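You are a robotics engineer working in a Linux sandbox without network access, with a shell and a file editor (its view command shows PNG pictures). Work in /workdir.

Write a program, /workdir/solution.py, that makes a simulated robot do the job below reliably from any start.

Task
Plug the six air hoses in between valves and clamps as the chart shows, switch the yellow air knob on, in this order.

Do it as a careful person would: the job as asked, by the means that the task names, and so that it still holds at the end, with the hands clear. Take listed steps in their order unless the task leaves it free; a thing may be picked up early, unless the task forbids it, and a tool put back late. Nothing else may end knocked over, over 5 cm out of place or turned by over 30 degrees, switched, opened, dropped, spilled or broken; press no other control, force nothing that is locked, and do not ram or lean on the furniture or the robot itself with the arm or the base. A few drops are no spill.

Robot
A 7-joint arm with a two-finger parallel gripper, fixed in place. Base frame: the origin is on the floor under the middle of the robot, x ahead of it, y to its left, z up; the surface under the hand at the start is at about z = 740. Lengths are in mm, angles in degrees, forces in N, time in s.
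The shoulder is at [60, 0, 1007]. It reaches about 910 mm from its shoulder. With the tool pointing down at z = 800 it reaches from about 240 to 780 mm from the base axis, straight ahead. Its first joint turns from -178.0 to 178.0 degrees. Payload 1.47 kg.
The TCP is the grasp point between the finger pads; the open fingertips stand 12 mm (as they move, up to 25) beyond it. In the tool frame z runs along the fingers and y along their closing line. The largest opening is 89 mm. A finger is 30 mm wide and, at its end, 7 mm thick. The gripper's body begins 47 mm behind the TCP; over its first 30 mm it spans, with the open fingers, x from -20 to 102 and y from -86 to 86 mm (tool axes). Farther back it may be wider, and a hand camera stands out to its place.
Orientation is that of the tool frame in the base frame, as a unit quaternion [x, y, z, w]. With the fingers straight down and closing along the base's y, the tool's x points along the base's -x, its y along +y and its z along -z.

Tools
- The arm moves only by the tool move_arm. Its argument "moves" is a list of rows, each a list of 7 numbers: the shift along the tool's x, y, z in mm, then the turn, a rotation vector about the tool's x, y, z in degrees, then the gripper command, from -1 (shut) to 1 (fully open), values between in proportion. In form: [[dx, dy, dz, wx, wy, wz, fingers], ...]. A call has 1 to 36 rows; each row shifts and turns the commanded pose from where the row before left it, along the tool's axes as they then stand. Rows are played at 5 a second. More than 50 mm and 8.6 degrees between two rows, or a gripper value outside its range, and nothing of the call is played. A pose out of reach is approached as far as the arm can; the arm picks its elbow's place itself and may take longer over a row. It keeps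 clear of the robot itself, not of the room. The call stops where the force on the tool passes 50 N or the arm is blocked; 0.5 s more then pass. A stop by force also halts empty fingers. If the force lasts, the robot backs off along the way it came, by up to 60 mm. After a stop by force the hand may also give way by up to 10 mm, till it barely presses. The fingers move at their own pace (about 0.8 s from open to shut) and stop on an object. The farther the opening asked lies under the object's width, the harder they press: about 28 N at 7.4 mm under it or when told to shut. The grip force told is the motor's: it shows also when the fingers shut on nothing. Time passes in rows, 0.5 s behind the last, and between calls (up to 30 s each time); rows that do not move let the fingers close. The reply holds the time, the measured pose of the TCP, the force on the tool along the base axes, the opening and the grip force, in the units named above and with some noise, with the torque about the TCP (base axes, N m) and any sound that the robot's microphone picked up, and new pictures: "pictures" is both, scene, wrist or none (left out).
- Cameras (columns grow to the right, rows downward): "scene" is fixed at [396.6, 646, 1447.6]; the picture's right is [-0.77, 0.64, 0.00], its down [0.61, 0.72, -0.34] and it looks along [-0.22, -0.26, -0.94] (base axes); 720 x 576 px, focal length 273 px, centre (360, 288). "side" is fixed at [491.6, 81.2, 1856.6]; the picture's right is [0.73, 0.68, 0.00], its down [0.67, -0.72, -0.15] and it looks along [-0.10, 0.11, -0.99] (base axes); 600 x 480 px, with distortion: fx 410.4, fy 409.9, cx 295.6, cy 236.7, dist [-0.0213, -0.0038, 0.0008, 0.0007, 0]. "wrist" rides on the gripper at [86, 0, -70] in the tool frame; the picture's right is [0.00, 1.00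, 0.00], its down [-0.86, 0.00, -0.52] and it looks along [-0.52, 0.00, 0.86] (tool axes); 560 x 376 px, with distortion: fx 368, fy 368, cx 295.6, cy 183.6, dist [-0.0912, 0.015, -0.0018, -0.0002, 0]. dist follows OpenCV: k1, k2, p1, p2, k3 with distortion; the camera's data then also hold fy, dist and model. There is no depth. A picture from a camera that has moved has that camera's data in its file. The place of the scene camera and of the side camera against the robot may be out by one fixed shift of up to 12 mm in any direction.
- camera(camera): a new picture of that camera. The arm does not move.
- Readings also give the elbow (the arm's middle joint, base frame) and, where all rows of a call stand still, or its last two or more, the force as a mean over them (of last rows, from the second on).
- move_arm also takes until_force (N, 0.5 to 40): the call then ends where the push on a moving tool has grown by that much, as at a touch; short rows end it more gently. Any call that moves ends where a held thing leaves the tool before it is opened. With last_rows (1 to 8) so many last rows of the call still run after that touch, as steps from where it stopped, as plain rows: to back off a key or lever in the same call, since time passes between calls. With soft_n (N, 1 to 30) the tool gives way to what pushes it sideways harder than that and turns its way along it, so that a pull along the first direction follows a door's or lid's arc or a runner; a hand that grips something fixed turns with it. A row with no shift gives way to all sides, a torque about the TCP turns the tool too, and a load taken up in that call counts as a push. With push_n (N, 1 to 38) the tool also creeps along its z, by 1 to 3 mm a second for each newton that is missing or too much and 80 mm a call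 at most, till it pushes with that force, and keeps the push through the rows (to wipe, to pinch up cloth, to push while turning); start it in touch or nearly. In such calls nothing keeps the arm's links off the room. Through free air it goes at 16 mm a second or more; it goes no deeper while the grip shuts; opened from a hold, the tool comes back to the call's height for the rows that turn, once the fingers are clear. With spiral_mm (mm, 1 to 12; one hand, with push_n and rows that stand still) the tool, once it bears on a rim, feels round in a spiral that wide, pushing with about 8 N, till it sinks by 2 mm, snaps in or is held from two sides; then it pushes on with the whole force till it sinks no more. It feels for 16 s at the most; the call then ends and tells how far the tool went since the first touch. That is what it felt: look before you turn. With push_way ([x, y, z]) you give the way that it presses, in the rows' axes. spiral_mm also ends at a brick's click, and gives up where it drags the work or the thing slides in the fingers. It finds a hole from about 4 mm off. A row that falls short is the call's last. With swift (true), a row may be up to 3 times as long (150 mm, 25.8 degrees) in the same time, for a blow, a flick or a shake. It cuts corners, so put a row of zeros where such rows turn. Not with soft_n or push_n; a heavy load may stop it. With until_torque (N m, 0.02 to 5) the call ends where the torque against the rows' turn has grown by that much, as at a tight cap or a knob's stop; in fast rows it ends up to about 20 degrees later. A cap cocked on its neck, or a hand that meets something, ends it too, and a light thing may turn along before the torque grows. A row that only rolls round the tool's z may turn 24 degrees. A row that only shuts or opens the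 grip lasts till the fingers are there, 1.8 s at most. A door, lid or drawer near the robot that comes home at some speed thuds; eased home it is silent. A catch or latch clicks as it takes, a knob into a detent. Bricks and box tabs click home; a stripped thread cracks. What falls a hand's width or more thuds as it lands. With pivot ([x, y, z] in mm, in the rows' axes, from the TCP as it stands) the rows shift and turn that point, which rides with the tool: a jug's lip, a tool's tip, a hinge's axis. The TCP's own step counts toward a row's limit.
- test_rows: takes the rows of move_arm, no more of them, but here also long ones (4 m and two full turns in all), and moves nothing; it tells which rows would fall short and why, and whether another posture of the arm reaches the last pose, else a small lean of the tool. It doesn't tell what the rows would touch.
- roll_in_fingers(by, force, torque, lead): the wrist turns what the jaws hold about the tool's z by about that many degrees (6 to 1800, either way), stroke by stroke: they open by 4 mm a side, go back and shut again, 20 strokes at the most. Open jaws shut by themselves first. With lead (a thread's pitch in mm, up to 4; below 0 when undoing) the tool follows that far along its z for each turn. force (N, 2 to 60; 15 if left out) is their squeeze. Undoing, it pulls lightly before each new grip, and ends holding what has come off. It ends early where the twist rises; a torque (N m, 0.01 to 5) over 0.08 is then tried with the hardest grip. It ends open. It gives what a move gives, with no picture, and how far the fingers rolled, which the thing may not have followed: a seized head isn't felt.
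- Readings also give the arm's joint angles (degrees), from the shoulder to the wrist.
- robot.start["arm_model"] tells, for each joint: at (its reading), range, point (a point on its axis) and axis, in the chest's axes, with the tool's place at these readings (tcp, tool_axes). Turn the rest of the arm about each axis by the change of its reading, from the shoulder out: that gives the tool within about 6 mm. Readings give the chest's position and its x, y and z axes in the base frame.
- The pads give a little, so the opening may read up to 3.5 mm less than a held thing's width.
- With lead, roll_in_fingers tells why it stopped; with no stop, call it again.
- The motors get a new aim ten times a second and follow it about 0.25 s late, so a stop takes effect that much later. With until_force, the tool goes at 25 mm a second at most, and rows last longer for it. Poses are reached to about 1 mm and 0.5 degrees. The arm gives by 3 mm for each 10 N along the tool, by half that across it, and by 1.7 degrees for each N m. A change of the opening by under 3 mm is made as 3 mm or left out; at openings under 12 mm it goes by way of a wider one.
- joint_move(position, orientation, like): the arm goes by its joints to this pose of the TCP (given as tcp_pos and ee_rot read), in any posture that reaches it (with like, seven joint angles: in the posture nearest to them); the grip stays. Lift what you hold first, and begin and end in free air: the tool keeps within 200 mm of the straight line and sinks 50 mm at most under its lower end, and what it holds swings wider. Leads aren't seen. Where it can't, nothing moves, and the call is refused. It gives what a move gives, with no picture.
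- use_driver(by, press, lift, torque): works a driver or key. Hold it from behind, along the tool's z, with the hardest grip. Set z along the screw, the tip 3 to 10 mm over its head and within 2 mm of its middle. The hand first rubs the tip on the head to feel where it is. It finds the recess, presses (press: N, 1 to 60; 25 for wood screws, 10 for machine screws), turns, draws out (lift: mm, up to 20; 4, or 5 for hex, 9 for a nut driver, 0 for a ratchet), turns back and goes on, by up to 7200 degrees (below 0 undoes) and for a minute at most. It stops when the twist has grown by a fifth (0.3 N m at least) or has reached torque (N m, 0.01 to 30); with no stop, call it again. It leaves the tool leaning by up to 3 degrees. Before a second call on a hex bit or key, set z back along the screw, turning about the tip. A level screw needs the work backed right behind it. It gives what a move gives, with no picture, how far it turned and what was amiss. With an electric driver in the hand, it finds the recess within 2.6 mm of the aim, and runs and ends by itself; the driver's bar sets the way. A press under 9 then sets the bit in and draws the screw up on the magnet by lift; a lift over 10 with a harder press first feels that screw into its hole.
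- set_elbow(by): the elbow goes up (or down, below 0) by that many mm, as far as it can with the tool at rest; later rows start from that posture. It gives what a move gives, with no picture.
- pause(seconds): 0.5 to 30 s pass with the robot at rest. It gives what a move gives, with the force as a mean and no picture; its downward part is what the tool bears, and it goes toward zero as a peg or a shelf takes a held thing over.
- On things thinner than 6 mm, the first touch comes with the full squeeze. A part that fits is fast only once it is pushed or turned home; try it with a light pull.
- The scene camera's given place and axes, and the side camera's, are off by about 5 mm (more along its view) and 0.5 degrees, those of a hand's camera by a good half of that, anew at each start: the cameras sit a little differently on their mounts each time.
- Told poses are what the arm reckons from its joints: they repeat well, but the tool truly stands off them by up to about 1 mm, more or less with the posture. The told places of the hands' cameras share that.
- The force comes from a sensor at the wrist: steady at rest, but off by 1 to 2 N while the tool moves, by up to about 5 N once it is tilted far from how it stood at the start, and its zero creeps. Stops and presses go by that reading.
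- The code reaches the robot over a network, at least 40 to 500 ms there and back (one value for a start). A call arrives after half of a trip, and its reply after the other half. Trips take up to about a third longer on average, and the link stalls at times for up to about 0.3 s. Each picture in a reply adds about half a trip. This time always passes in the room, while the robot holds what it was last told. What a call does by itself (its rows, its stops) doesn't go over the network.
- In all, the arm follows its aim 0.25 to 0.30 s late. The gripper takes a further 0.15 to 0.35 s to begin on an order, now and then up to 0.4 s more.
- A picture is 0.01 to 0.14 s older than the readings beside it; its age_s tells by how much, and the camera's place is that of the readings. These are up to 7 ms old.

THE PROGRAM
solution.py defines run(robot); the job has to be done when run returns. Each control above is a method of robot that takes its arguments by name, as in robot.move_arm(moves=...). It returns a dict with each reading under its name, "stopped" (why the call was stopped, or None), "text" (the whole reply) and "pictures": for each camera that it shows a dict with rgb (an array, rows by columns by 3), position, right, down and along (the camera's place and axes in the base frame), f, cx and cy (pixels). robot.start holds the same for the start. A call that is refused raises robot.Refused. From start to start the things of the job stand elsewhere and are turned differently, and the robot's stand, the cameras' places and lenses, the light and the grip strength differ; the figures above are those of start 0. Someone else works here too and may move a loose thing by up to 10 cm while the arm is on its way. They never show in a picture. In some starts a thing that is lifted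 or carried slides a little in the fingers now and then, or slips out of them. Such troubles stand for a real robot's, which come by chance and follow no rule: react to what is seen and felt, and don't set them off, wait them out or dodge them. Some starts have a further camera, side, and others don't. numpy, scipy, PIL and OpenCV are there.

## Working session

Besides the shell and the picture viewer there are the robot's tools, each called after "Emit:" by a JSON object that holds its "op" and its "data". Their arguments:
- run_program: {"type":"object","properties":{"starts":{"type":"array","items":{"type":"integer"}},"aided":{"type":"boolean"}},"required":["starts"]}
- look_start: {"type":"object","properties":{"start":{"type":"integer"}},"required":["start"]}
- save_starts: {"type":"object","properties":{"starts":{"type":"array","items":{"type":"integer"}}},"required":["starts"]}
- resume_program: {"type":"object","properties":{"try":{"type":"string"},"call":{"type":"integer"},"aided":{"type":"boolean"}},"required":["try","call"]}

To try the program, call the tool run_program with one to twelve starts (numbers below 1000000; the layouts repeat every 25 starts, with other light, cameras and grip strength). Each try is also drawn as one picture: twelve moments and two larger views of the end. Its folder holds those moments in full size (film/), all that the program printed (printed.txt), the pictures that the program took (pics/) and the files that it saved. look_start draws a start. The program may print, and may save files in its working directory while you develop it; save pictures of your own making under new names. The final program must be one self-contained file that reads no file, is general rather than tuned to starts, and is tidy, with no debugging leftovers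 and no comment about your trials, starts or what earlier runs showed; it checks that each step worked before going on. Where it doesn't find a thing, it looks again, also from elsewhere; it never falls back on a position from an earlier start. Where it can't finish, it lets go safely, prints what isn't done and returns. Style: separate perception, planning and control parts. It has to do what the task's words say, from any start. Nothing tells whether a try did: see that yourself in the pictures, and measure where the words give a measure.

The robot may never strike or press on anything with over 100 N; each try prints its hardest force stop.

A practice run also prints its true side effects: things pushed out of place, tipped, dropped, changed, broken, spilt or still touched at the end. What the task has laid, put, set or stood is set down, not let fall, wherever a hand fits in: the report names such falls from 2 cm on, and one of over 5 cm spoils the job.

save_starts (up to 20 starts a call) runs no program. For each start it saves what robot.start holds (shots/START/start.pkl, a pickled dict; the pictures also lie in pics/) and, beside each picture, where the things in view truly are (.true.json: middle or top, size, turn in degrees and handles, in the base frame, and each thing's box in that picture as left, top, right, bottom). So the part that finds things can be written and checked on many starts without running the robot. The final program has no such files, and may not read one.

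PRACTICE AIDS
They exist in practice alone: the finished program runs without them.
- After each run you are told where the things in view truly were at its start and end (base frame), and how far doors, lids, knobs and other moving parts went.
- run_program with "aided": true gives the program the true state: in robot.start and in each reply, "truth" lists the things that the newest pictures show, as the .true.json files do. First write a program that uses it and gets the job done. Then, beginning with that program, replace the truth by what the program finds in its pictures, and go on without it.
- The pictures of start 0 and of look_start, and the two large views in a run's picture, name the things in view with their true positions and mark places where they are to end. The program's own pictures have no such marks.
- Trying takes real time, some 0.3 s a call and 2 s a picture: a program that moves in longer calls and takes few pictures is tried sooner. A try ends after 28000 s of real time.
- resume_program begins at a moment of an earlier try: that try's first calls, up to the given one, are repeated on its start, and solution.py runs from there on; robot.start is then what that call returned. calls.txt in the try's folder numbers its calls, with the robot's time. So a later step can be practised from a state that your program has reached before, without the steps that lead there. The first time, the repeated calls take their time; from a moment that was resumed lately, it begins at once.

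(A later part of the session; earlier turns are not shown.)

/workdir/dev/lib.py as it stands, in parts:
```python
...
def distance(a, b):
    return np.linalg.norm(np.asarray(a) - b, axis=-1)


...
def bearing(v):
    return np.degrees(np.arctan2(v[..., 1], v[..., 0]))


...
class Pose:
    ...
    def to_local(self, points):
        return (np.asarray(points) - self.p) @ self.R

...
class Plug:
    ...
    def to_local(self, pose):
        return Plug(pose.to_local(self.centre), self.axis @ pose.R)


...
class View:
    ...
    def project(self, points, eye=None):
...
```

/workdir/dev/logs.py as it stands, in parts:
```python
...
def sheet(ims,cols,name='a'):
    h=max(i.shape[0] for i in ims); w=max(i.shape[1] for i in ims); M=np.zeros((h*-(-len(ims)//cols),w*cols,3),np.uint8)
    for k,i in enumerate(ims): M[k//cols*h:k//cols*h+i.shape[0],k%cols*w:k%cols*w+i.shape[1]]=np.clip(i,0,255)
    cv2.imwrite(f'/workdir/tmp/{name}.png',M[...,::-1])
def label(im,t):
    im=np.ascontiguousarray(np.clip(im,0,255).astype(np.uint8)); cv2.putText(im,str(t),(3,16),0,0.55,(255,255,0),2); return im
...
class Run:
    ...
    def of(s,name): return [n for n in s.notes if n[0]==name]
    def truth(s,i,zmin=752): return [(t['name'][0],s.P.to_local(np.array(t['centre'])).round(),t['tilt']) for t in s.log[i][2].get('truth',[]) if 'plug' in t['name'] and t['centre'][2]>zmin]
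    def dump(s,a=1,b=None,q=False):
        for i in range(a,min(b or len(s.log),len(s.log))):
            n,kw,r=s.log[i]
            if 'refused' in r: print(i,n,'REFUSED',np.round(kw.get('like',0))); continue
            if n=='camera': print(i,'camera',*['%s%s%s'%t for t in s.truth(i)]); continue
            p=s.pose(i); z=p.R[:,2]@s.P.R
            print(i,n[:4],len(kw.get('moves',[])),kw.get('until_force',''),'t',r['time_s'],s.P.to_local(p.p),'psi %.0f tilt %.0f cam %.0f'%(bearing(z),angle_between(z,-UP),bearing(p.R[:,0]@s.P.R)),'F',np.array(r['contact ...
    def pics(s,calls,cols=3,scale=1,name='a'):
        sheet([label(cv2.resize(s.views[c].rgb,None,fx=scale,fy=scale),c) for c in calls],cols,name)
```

View /workdir/tmp/a.png

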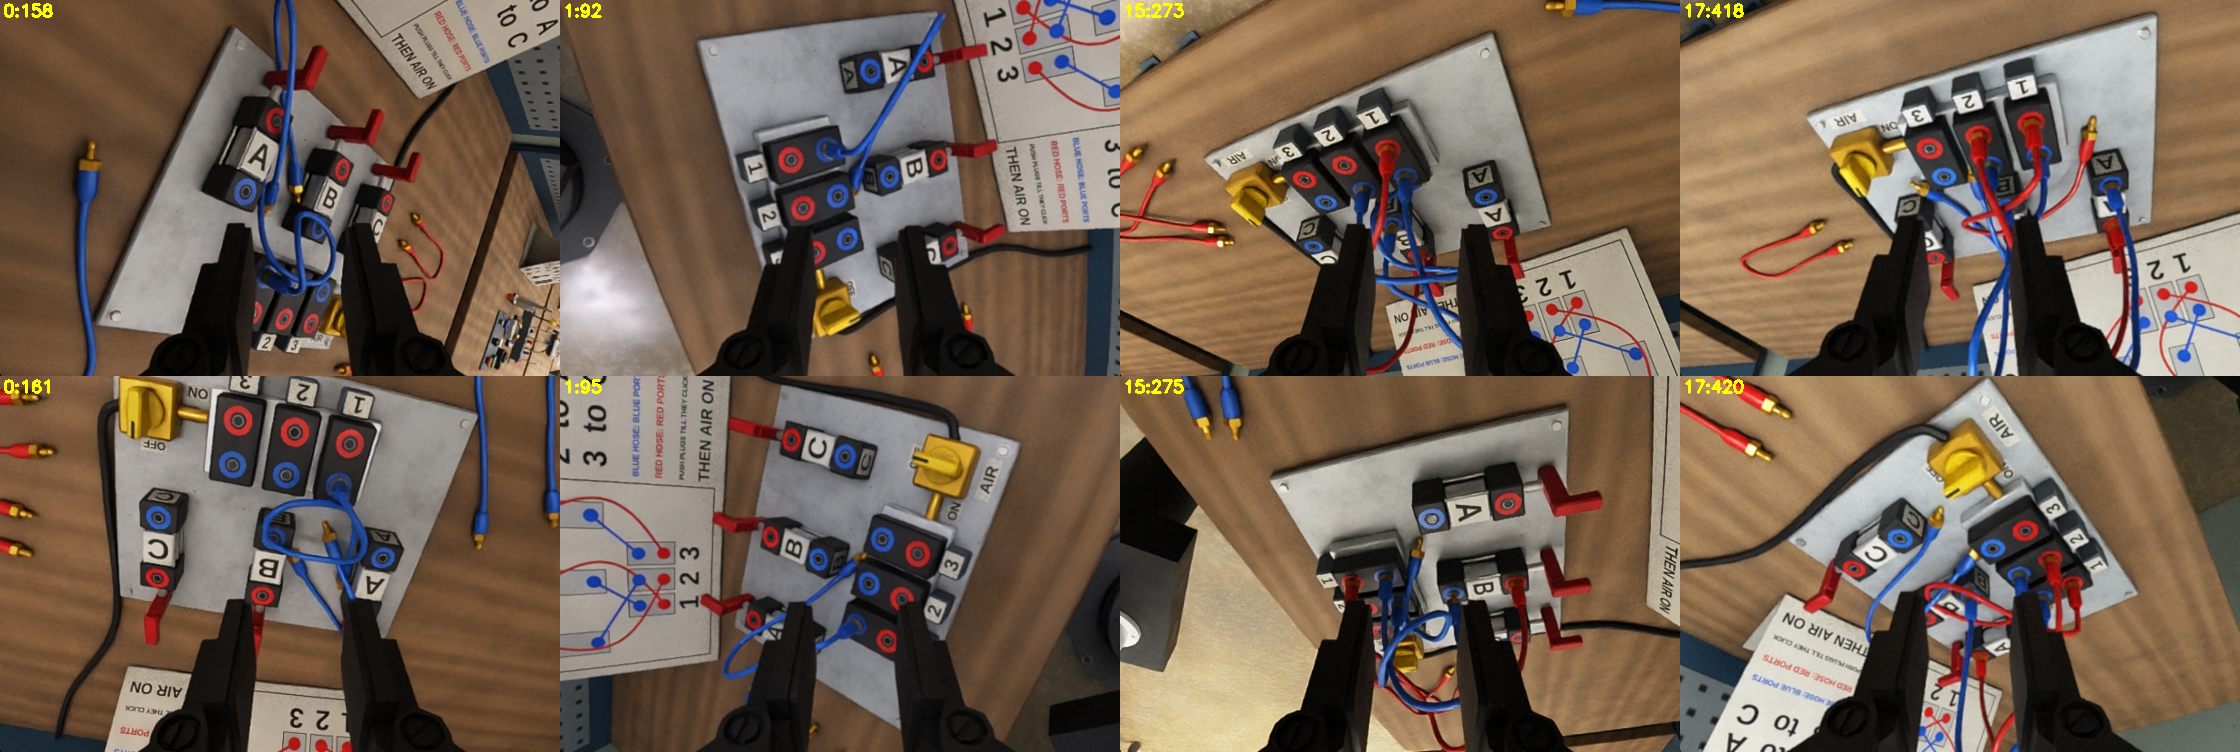

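```bash
cd /workdir/dev; python3 -c "
from logs import *
r=Run('019_start1'); r.dump(31,72)
for n in r.of('plan_second_plug')[:2]: print(r.P.to_local(n[2][1].centre), n[2][1].axis@r.P.R)
c=[k for k in sorted(r.views) if k>30][:9]; r.pics(c,3)
"
```

```text
31 move 9  t 58.5 [-37.1  30.6 825.9] psi 73 tilt 35 cam -105 F [0.3 0.7 9. ] gap 14.4 snap  
32 move 1  t 59.4 [-38.   30.2 826.4] psi 73 tilt 35 cam -105 F [ 5.9 -0.2 -5.6] gap 14.4   
33 move 1  t 60.4 [-37.6  29.9 826.3] psi 75 tilt 35 cam -105 F [ 1.8 -2.6 -3.7] gap 14.4   
34 move 1  t 61.3 [-37.6  30.1 826.2] psi 74 tilt 35 cam -105 F [ 1.6 -2.8 -6.1] gap 14.4   
35 move 1  t 62.4 [-37.4  30.  826. ] psi 74 tilt 36 cam -105 F [-4.2 -0.7  5.8] gap 14.4   
36 move 1  t 64.2 [-37.3  30.  826.1] psi 75 tilt 36 cam -105 F [ 1.  -0.3  1.7] gap 28.0   
37 move 10  t 66.9 [ -49.3   -9.5 1040.1] psi 73 tilt 36 cam -105 F [ 0.9 -0.1  1.7] gap 28.0   
38 join 0  t 68.5 [ -61.8   86.8 1064.9] psi 56 tilt 16 cam -66 F [0.8 0.4 0.5] gap 28.0   
39 join 0  t 70.7 [-96.  220.8 995.7] psi -20 tilt 46 cam 58 F [ 0.  -0.7  1.9] gap 28.0   
40 camera b[-32.  49. 802.]1 b[ 12.  45. 773.]17
41 join 0  t 74.4 [-118.1   68.6 1043.6] psi -53 tilt 35 cam -115 F [-0.2 -0.2  0.9] gap 28.0   
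42 camera b[-32.  49. 802.]1 b[ 12.  45. 773.]17
43 join 0  t 84.5 [  35.7   82.9 1100.2] psi 18 tilt 34 cam -130 F [ 0.5 -0.6  1.7] gap 28.0   
44 join 0  t 88.7 [ -26.2   47.2 1047.1] psi -6 tilt 25 cam 174 F [ 0.1 -0.2  1.3] gap 28.0   
45 move 6  t 90.7 [-25.9  48.8 867.2] psi -5 tilt 26 cam 174 F [ 0.1 -0.2  0.9] gap 28.0   
46 camera b[-32.  49. 802.]1 b[ 12.  45. 773.]17
47 move 3  t 92.5 [ -9.9  46.2 830.8] psi -5 tilt 26 cam 177 F [ 0.  -0.1  1.6] gap 28.0   
48 move 8 4 t 94.6 [ -1.5  45.6 816.2] psi -6 tilt 26 cam 177 F [ 1.3 -0.1  3.7] gap 28.0  stopped in row 7: the force on the tool changed by as much a 
49 move 1  t 95.6 [ -2.4  45.6 815.9] psi -6 tilt 26 cam 178 F [1.6 0.1 4.1] gap 28.0   
50 move 3  t 96.9 [-19.8  46.7 851.2] psi -6 tilt 26 cam 178 F [ 0.1 -0.4  0.7] gap 28.0   
51 move 8  t 99.3 [ -20.6   46.4 1051.8] psi -6 tilt 26 cam 178 F [ 0.1 -0.7  0.7] gap 28.0   
52 join 0  t 102.8 [  17.    88.9 1062.4] psi 20 tilt 39 cam 21 F [ 0.6 -0.6  1.9] gap 28.0   
53 join 0  t 104.3 [ -90.2  149.7 1045. ] psi -1 tilt 35 cam 61 F [ 0.3 -0.4  1. ] gap 28.0   
54 camera b[-33.  48. 802.]1 b[  4.  42. 769.]41
55 join 0  t 107.4 [-121.8  -16.7 1045.4] psi 69 tilt 35 cam 131 F [ 1.  -0.1  1.6] gap 28.0   
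56 camera b[-33.  48. 802.]1 b[  4.  42. 769.]41
57 join 0  t 111.7 [   1.2   41.7 1030. ] psi 3 tilt 4 cam -179 F [0.1 0.2 0.2] gap 28.0   
58 move 6  t 113.6 [  2.5  41.6 871.6] psi 5 tilt 4 cam -179 F [2.5 1.9 3.1] gap 28.4   
59 camera b[-33.  48. 801.]3 b[  8.  23. 760.]80
60 move 1  t 115.1 [  1.7  40.6 870.9] psi 4 tilt 4 cam -179 F [1.6 1.5 2.9] gap 28.4   
61 move 2  t 116.4 [ -1.7  40.5 909.7] psi 2 tilt 4 cam -179 F [0.1 0.1 0.3] gap 28.0   
62 move 5  t 118.2 [  -1.8   40.1 1029.6] psi 2 tilt 4 cam -179 F [ 0.2 -0.1  0.4] gap 28.0   
63 join 0  t 120.5 [-125.1  186.9 1046.7] psi -61 tilt 12 cam 179 F [-0.1 -0.3  0.3] gap 28.0   
64 join 0  t 123.2 [ -96.6  201.5 1012.7] psi -58 tilt 14 cam 122 F [ 0.4 -0.2  0.1] gap 28.0   
65 camera b[-33.  48. 801.]1 b[  1.  -5. 761.]76
66 join 0  t 125.3 [-122.5   90.3 1034.9] psi 83 tilt 20 cam 128 F [0.7 0.  0.9] gap 28.0   
67 join 0  t 127.5 [-127.6  -23.1 1040.4] psi 72 tilt 35 cam 133 F [0.8 0.  1.9] gap 28.0   
68 camera b[-33.  48. 801.]1 b[  1.  -5. 761.]76
69 join 0  t 130.2 [-169.7  113.9 1012.3] psi -23 tilt 14 cam 157 F [ 0.2 -0.2  0.5] gap 28.0   
70 camera b[-33.  48. 801.]1 b[  1.  -5. 761.]76
71 join 0  t 134.6 [ 15.6 253.4 992.4] psi -58 tilt 46 cam 19 F [-0.3 -0.6  1.1] gap 28.0   
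[ 12.5  43.5 775. ] [-0.3  0.  -1. ]
[  4.4  41.2 769.8] [-0.6 -0.  -0.8]
```

View /workdir/tmp/a.png

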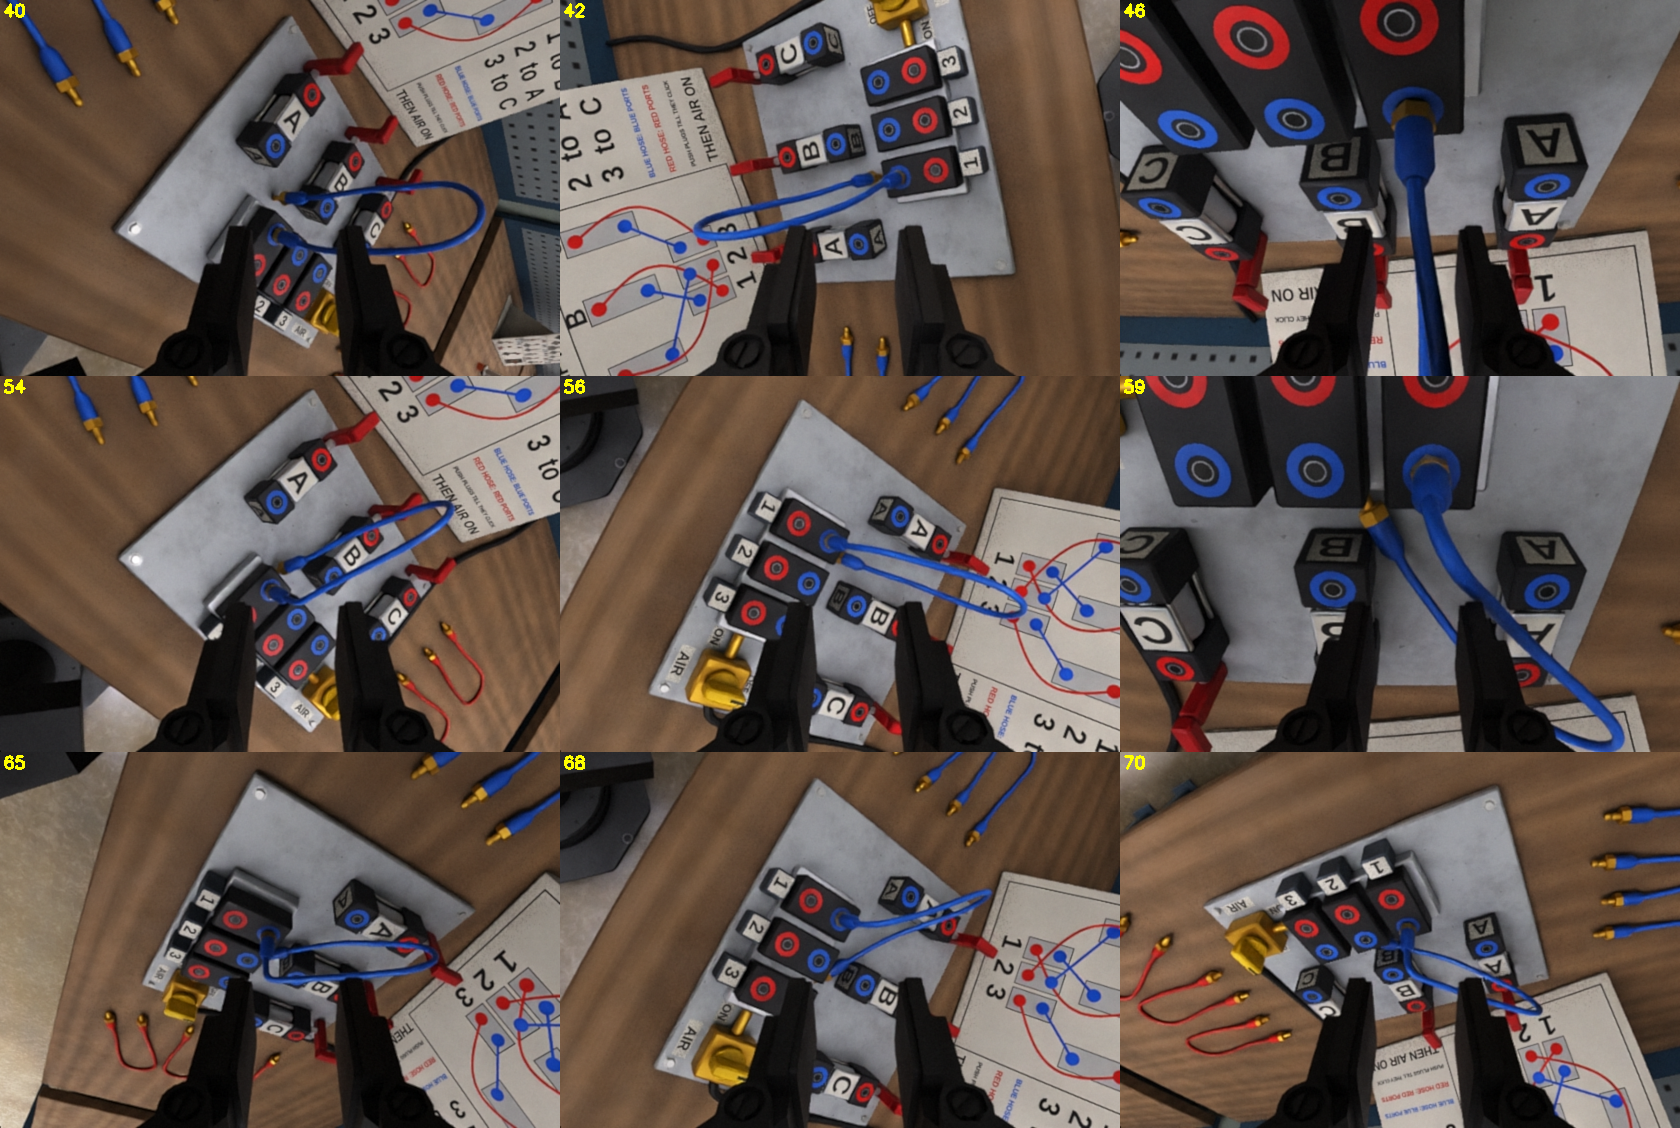

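```bash
cd /workdir/dev; cat >> logs.py <<'E'
def story(r,a=0,b=10**6):
    """events and changes of the plugs over the panel"""
    ev={}
    for n in r.notes:
        if n[0] in ('plug_in_first','plug_in_second','grasp','seat_plug','set_down','recover','switch_on','check_plugs'):
            ev.setdefault(n[1],[]).insert(0,n[0]+(' '+''.join(n[2][2]) if n[0]=='seat_plug' else ''))
            if isinstance(n[3],tuple) and n[3] and isinstance(n[3][0],str) and n[3][0]=='Setback' and n[0] in('plug_in_first','plug_in_second','switch_on'): ev.setdefault(n[4],[]).insert(0,'!!'+n[3][1][:40])
    last={}
    for i,(n,kw,x) in enumerate(r.log):
        if not a<=i<b: continue
        out=list(ev.get(i,[]))
        for c,p,t in r.truth(i):
            if abs(p[1])>200: continue
            key=next((k for k,v in last.items() if v[0]==c and distance(v[1],p)<1.8 and abs(v[2]-t)<5),None)
            if key is None: out.append('%s(%d,%d,%d)%d'%(c,*p,t)); last={k:v for k,v in last.items() if not(v[0]==c and distance(v[1],p)<8)}; last[i,len(out)]=(c,p,t)
        if x.get('heard'): out.append(str(x['heard']))
        if out: print(i,' '.join(out),end=' | ')
    print()
E
python3 -c "
from logs import *
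for s in (15,17): story(Run('019_start%d'%s)); print()
"
```

```text
10 plug_in_first | 13 grasp | 22 set_down | 28 grasp | 37 b(-24,43,1160)3 b(50,-1,1044)11 | 38 b(-33,45,850)3 b(46,53,773)9 | 39 seat_plug 1blue | 40 b(-34,47,818)3 b(45,53,773)4 | 41 b(-33,49,806)2 b(43,52,773)2 | 43 b(-33,49,804)2 | 44 b(-33,49,799)2 snap | 46 b(42,50,773)4 | 48 b(42,52,773)1 | 51 plug_in_second | 63 b(33,2,851)1 | 64 seat_plug Bblue | 65 b(32,2,817)0 | 66 b(32,1,806)1 | 67 b(32,1,803)1 | 69 b(33,0,798)1 snap | 76 plug_in_first | 78 grasp | 87 set_down | 95 grasp | 105 set_down | 112 grasp | 124 seat_plug 1red | 130 snap | 137 plug_in_second | 148 seat_plug Bred | 155 snap | 162 plug_in_first | 164 grasp | 169 recover !!the fingers came down on something | 170 plug_in_first | 172 grasp | 182 set_down | 189 grasp | 203 b(242,135,1327)124 b(189,184,968)17 | 204 b(243,29,1340)116 b(205,137,997)22 | 205 b(51,28,1182)40 b(19,126,968)15 | 206 b(-35,16,1159)2 b(30,62,1052)10 | 207 b(-30,-2,850)2 b(4,57,773)12 | 208 seat_plug 2blue b(-30,0,850)2 | 209 b(-32,0,819)2 b(3,55,773)9 | 210 b(-33,1,808)1 | 211 b(-33,1,805)1 | 213 b(-32,0,799)0 b(3,53,773)9 snap | 220 plug_in_second | 227 grasp | 229 b(-1,30,760)70 | 230 b(-1,28,759)72 | 233 recover !!the fingers shut to 0 mm instead of 6 mm | 235 b(5,39,771)28 | 236 plug_in_second | 242 grasp | 243 b(-1,28,761)68 | 244 b(-2,26,760)80 | 245 b(-3,25,758)93 | 247 recover !!the fingers shut to 0 mm instead of 6 mm | 248 b(-3,31,761)67 | 249 b(0,45,766)49 b(32,-2,806)6 | 250 plug_in_second | 259 recover !!the loose plug stood where it could not  | 260 plug_in_second | 266 recover !!the loose plug stood where it could not  | 267 plug_in_second | 276 recover !!the loose plug stood where it could not  | 

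10 plug_in_first | 13 grasp | 22 b(-224,190,877)19 b(-57,166,1147)55 | 23 b(34,25,1029)16 b(-24,53,1160)1 | 24 b(55,-18,798)4 b(-33,51,851)2 | 25 seat_plug 1blue | 26 b(54,-17,799)11 b(-32,49,819)2 | 27 b(-32,48,807)0 | 28 b(-32,48,805)1 | 29 b(54,-16,799)16 | 30 b(-32,48,801)1 snap | 37 plug_in_second | 50 b(32,1,853)6 | 51 seat_plug Bblue | 52 b(32,3,816)6 | 53 b(33,2,808)6 | 54 b(31,3,810)7 | 55 b(32,6,818)7 | 56 b(32,3,808)8 | 57 b(33,5,815)9 | 58 b(32,0,817)9 | 59 b(33,0,812)9 | 60 b(33,0,819)9 | 61 b(31,7,817)10 | 62 b(31,6,811)10 | 63 b(31,7,819)10 | 64 b(33,-3,816)10 | 65 b(33,-3,812)10 | 66 b(33,-3,818)10 | 67 b(30,2,817)10 | 68 b(32,3,809)8 | 69 b(29,2,815)9 | 70 b(36,3,817)8 | 71 b(35,3,812)8 | 72 b(35,4,818)9 | 73 b(54,-16,854)14 | 74 set_down b(55,-17,831)21 | 75 b(55,-17,799)21 | 78 recover !!the plug did not find its port | 79 plug_in_second | 91 b(57,-17,799)19 | 92 b(33,0,851)3 | 93 seat_plug Bblue | 94 b(33,2,817)2 | 95 b(33,1,807)2 | 96 b(33,1,805)2 | 97 b(34,1,803)2 | 99 b(34,0,798)2 snap | 106 plug_in_first | 108 grasp | 119 set_down | 131 grasp | 141 set_down | 147 grasp | 157 r(47,-150,1255)69 r(-72,-182,1000)8 | 158 r(106,-16,1159)5 r(60,-34,1027)19 | 159 r(104,3,850)5 r(49,-33,773)15 | 160 seat_plug Bred | 161 r(103,0,817)4 | 162 r(104,0,807)2 r(51,-30,774)12 | 163 r(104,0,805)2 | 165 r(104,0,802)2 | 167 r(103,0,798)0 snap | 174 plug_in_second | 190 r(-70,47,855)2 | 191 seat_plug 1red | 192 r(-71,49,819)2 | 193 r(-70,49,806)1 | 196 r(-70,49,800)2 snap | 203 plug_in_first | 206 grasp | 216 set_down | 228 grasp | 237 b(29,149,1184)35 | 238 b(-36,16,1161)1 b(10,-23,1052)31 | 239 b(-32,0,851)1 b(21,53,774)10 | 240 seat_plug 2blue | 241 b(-32,1,818)2 b(18,53,774)4 | 242 b(-32,0,807)1 | 244 b(-32,0,804)1 b(17,51,774)1 | 245 b(-32,0,800)2 snap | 252 plug_in_second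 | 266 b(33,112,852)2 | 267 seat_plug Ablue | 268 b(33,111,818)1 | 269 b(34,112,805)2 | 270 b(33,112,803)1 | 272 b(33,112,799)1 snap | 279 plug_in_first | 282 grasp | 291 r(-278,-192,954)15 | 292 r(-78,-3,1161)2 r(-156,23,1034)11 | 293 r(-69,-1,851)2 r(-146,13,764)10 | 294 seat_plug 2red | 295 r(-71,-1,820)3 | 296 r(-70,1,812)1 r(-144,13,764)5 | 297 r(-70,1,819)1 | 299 r(-70,2,808)4 | 300 r(-144,15,764)7 | 301 r(-70,1,806)4 | 304 r(-70,1,804)3 | 305 r(-70,1,800)2 r(-143,13,764)3 snap | 312 plug_in_second | 326 r(104,110,853)2 | 327 seat_plug Ared | 328 r(104,111,818)0 | 329 r(104,112,810)2 | 332 r(105,110,811)3 | 333 r(105,110,818)3 | 334 r(104,114,817)3 | 335 r(104,112,808)2 | 336 r(104,112,804)2 | 338 r(104,112,800)2 | 339 r(103,112,798)2 snap | 346 plug_in_first | 353 grasp | 362 b(108,153,1233)67 | 363 b(-43,-49,1160)2 b(16,-32,1024)17 | 364 b(-32,-50,851)2 b(29,-32,774)13 | 365 seat_plug 3blue | 366 b(-33,-47,818)3 | 367 b(-32,-48,807)1 | 369 b(-32,-48,804)0 | 370 b(-32,-48,800)1 b(27,-34,774)10 snap | 377 plug_in_second | 389 b(36,-90,844)3 r(102,-3,799)11 r(-69,47,801)7 | 390 b(26,-54,858)10 r(103,0,800)2 | 391 set_down b(26,-34,803)10 r(-69,48,801)2 | 394 b(11,-88,759)94 b(9,-29,763)63 r(-12,99,761)70 pop, pop, thud | 395 recover !!the arm fell short | 396 plug_in_second | 400 recover !!the loose plug stood where it could not  | 401 plug_in_second | 406 recover !!the loose plug stood where it could not  | 407 plug_in_second | 411 recover !!the loose plug stood where it could not  | 412 plug_in_second | 416 recover !!the loose plug stood where it could not  | 417 plug_in_second | 421 recover !!the loose plug stood where it could not  | 
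```

```bash
cd /workdir/dev; python3 -c "
from logs import *
r=Run('019_start17'); r.dump(377,396)
room=r.of('plan_second_plug')[5][2][0]; print(list(room.arches))
c=[k for k in sorted(r.views) if 377<k<392][:4]; ims=[]
for k in c:
    v=r.views[k]; im=label(v.rgb,k)
    for b in room.arches.values():
        for x,y in v.project(b[:,:3]): cv2.circle(im,(int(x),int(y)),1,(0,255,0),-1)
    ims.append(cv2.resize(im,None,fx=1.5,fy=1.5))
sheet(ims,2)
"
```

```text
377 join 0  t 710.8 [-162.3 -248.8 1059.1] psi 33 tilt 35 cam -162 F [-0.3 -0.4 -0.1] gap 27.9   
378 join 0  t 712.6 [-178.  -134.1  958.9] psi 69 tilt 42 cam 162 F [-0.1 -0.3 -0.1] gap 27.9   
379 join 0  t 714.2 [-182.7 -103.1  995.4] psi 45 tilt 46 cam 123 F [-0.2  0.2 -0.1] gap 27.9   
380 camera b[ 33.  -0. 798.]1 b[-32.  48. 801.]0 b[-32. -48. 800.]0 b[ 27. -34. 774.]10 b[-32.  -0. 800.]1 b[ 33. 112. 800.]2 r[-70.   1. 801.]1 r[103. 112. 798.]1 r[103.  -0. 798.]0 r[-69.  48. 801.]2
381 join 0  t 717.4 [ -35.3 -242.7 1015.4] psi 71 tilt 14 cam -109 F [-0.   0.4 -0.6] gap 27.9   
382 camera b[ 33.  -0. 798.]1 b[-32.  48. 801.]0 b[-32. -48. 800.]0 b[ 27. -34. 774.]10 b[-32.  -0. 800.]1 b[ 33. 112. 800.]2 r[-70.   1. 801.]1 r[103. 112. 798.]1 r[103.  -0. 798.]0 r[-69.  48. 801.]2
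383 join 0  t 721.8 [  29.8  -94.1 1056.2] psi 92 tilt 37 cam -108 F [-0.3 -0.2 -0.4] gap 27.9   
384 move 7  t 724.1 [ 29.8 -92.5 856.4] psi 93 tilt 37 cam -108 F [ 0.2 -0.4  0. ] gap 27.9   
385 camera b[ 33.  -0. 798.]1 b[-32.  48. 801.]0 b[-32. -48. 800.]0 b[ 27. -34. 774.]10 b[-32.  -0. 800.]1 b[ 33. 112. 800.]2 r[-70.   1. 801.]1 r[103. 112. 798.]1 r[103.  -0. 798.]0 r[-69.  48. 801.]2
386 move 3  t 726.2 [ 29.4 -69.1 824.1] psi 92 tilt 38 cam -107 F [ 0.  -0.9 -0.3] gap 27.9   
387 move 8 4 t 728.9 [ 28.1 -52.4 799.7] psi 92 tilt 38 cam -104 F [ 0.4 -0.7  0.3] gap 27.9   
388 move 1  t 730.9 [ 27.9 -52.4 800.2] psi 92 tilt 38 cam -104 F [-0.1 -0.3 -0.1] gap 14.3   
389 move 11  t 734.0 [  28.5 -105.2  871.5] psi 63 tilt 36 cam -119 F [  6.1  21.5 -11.7] gap 14.3   
390 move 7  t 736.4 [ 26.4 -71.3 885.5] psi 89 tilt 37 cam -108 F [ 0.2  0.1 -1. ] gap 14.3   
391 move 3  t 737.9 [ 27.6 -52.1 829.7] psi 92 tilt 38 cam -105 F [ 0.2 -0.8 -0.1] gap 14.3   
392 move 10 3 t 741.0 [ 28.3 -51.7 800.2] psi 93 tilt 38 cam -105 F [-0.5 -0.5  0.8] gap 14.3  stopped in row 10: the force on the tool changed by as much  
393 move 1  t 742.4 [ 28.4 -52.  800.4] psi 92 tilt 38 cam -105 F [ 0.2 -0.9  0. ] gap 27.9   
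394 move 7  t 745.5 [  29.7  -52.  1049.1] psi 93 tilt 38 cam -105 F [ 0.1 -0.5 -0.1] gap 27.9 pop, pop, thud  
395 move 1  t 747.3 [  29.6  -52.  1049.1] psi 93 tilt 38 cam -105 F [ 0.  -0.5 -0.3] gap 27.9   
[(('1', 'blue'), ('B', 'blue')), (('B', 'red'), ('1', 'red')), (('2', 'blue'), ('A', 'blue')), (('2', 'red'), ('A', 'red'))]
```

View /workdir/tmp/a.png

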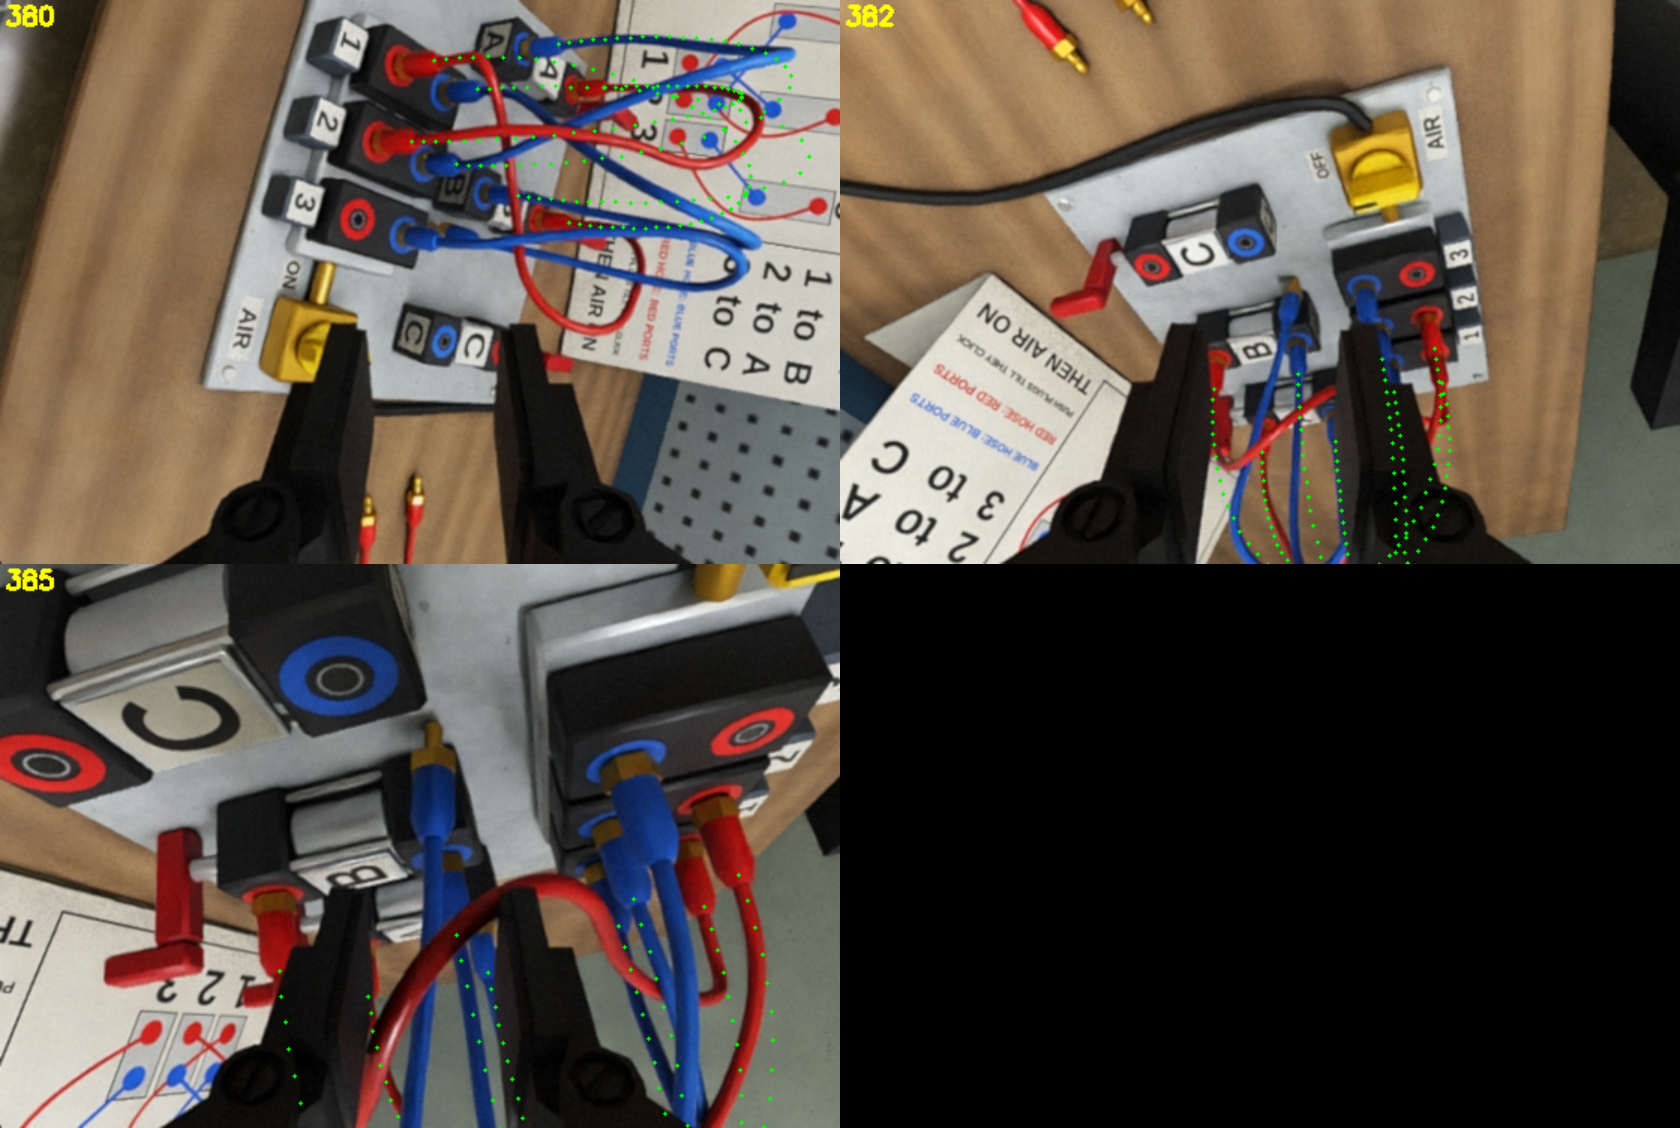

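```bash
cd /workdir/dev; python3 -c "
from logs import *
r=Run('019_start17'); c=[k for k in sorted(r.views) if 174<k<366 and abs(r.P.to_local(r.views[k].eye.p+r.views[k].eye.R[:,2]*250)[1])<200]; print(c); r.pics(c[:16],4,0.9)
for n in r.notes:
    if n[0]=='seat_plug': print(n[1],n[2][2],'psi %.0f'%bearing(n[2][4].R[:,2]@r.P.R))
    if n[0]=='plan_second_plug' and n[3]: print('   take psi %.0f'%bearing(n[3][1].R[:,2]@r.P.R), r.P.to_local(n[3][2][1].p))
"
```

```text
[176, 179, 182, 186, 191, 240, 254, 257, 259, 262, 267, 294, 314, 316, 318, 322, 327, 365]
25 ('1', 'blue') psi -75
   take psi 97 [ 46.4 -24.8 878.5]
51 ('B', 'blue') psi 105
   take psi 42 [ 34.4 -20.3 878.5]
93 ('B', 'blue') psi 60
160 ('B', 'red') psi -75
   take psi 71 [-15.   -9.6 879.8]
191 ('1', 'red') psi 75
240 ('2', 'blue') psi 105
   take psi -87 [ 24.3  95.8 878.5]
267 ('A', 'blue') psi -90
294 ('2', 'red') psi 90
   take psi 68 [-63.9 133.1 878.5]
327 ('A', 'red') psi -60
365 ('3', 'blue') psi 60
   take psi 93 [ 26.7 -88.6 878.5]
```

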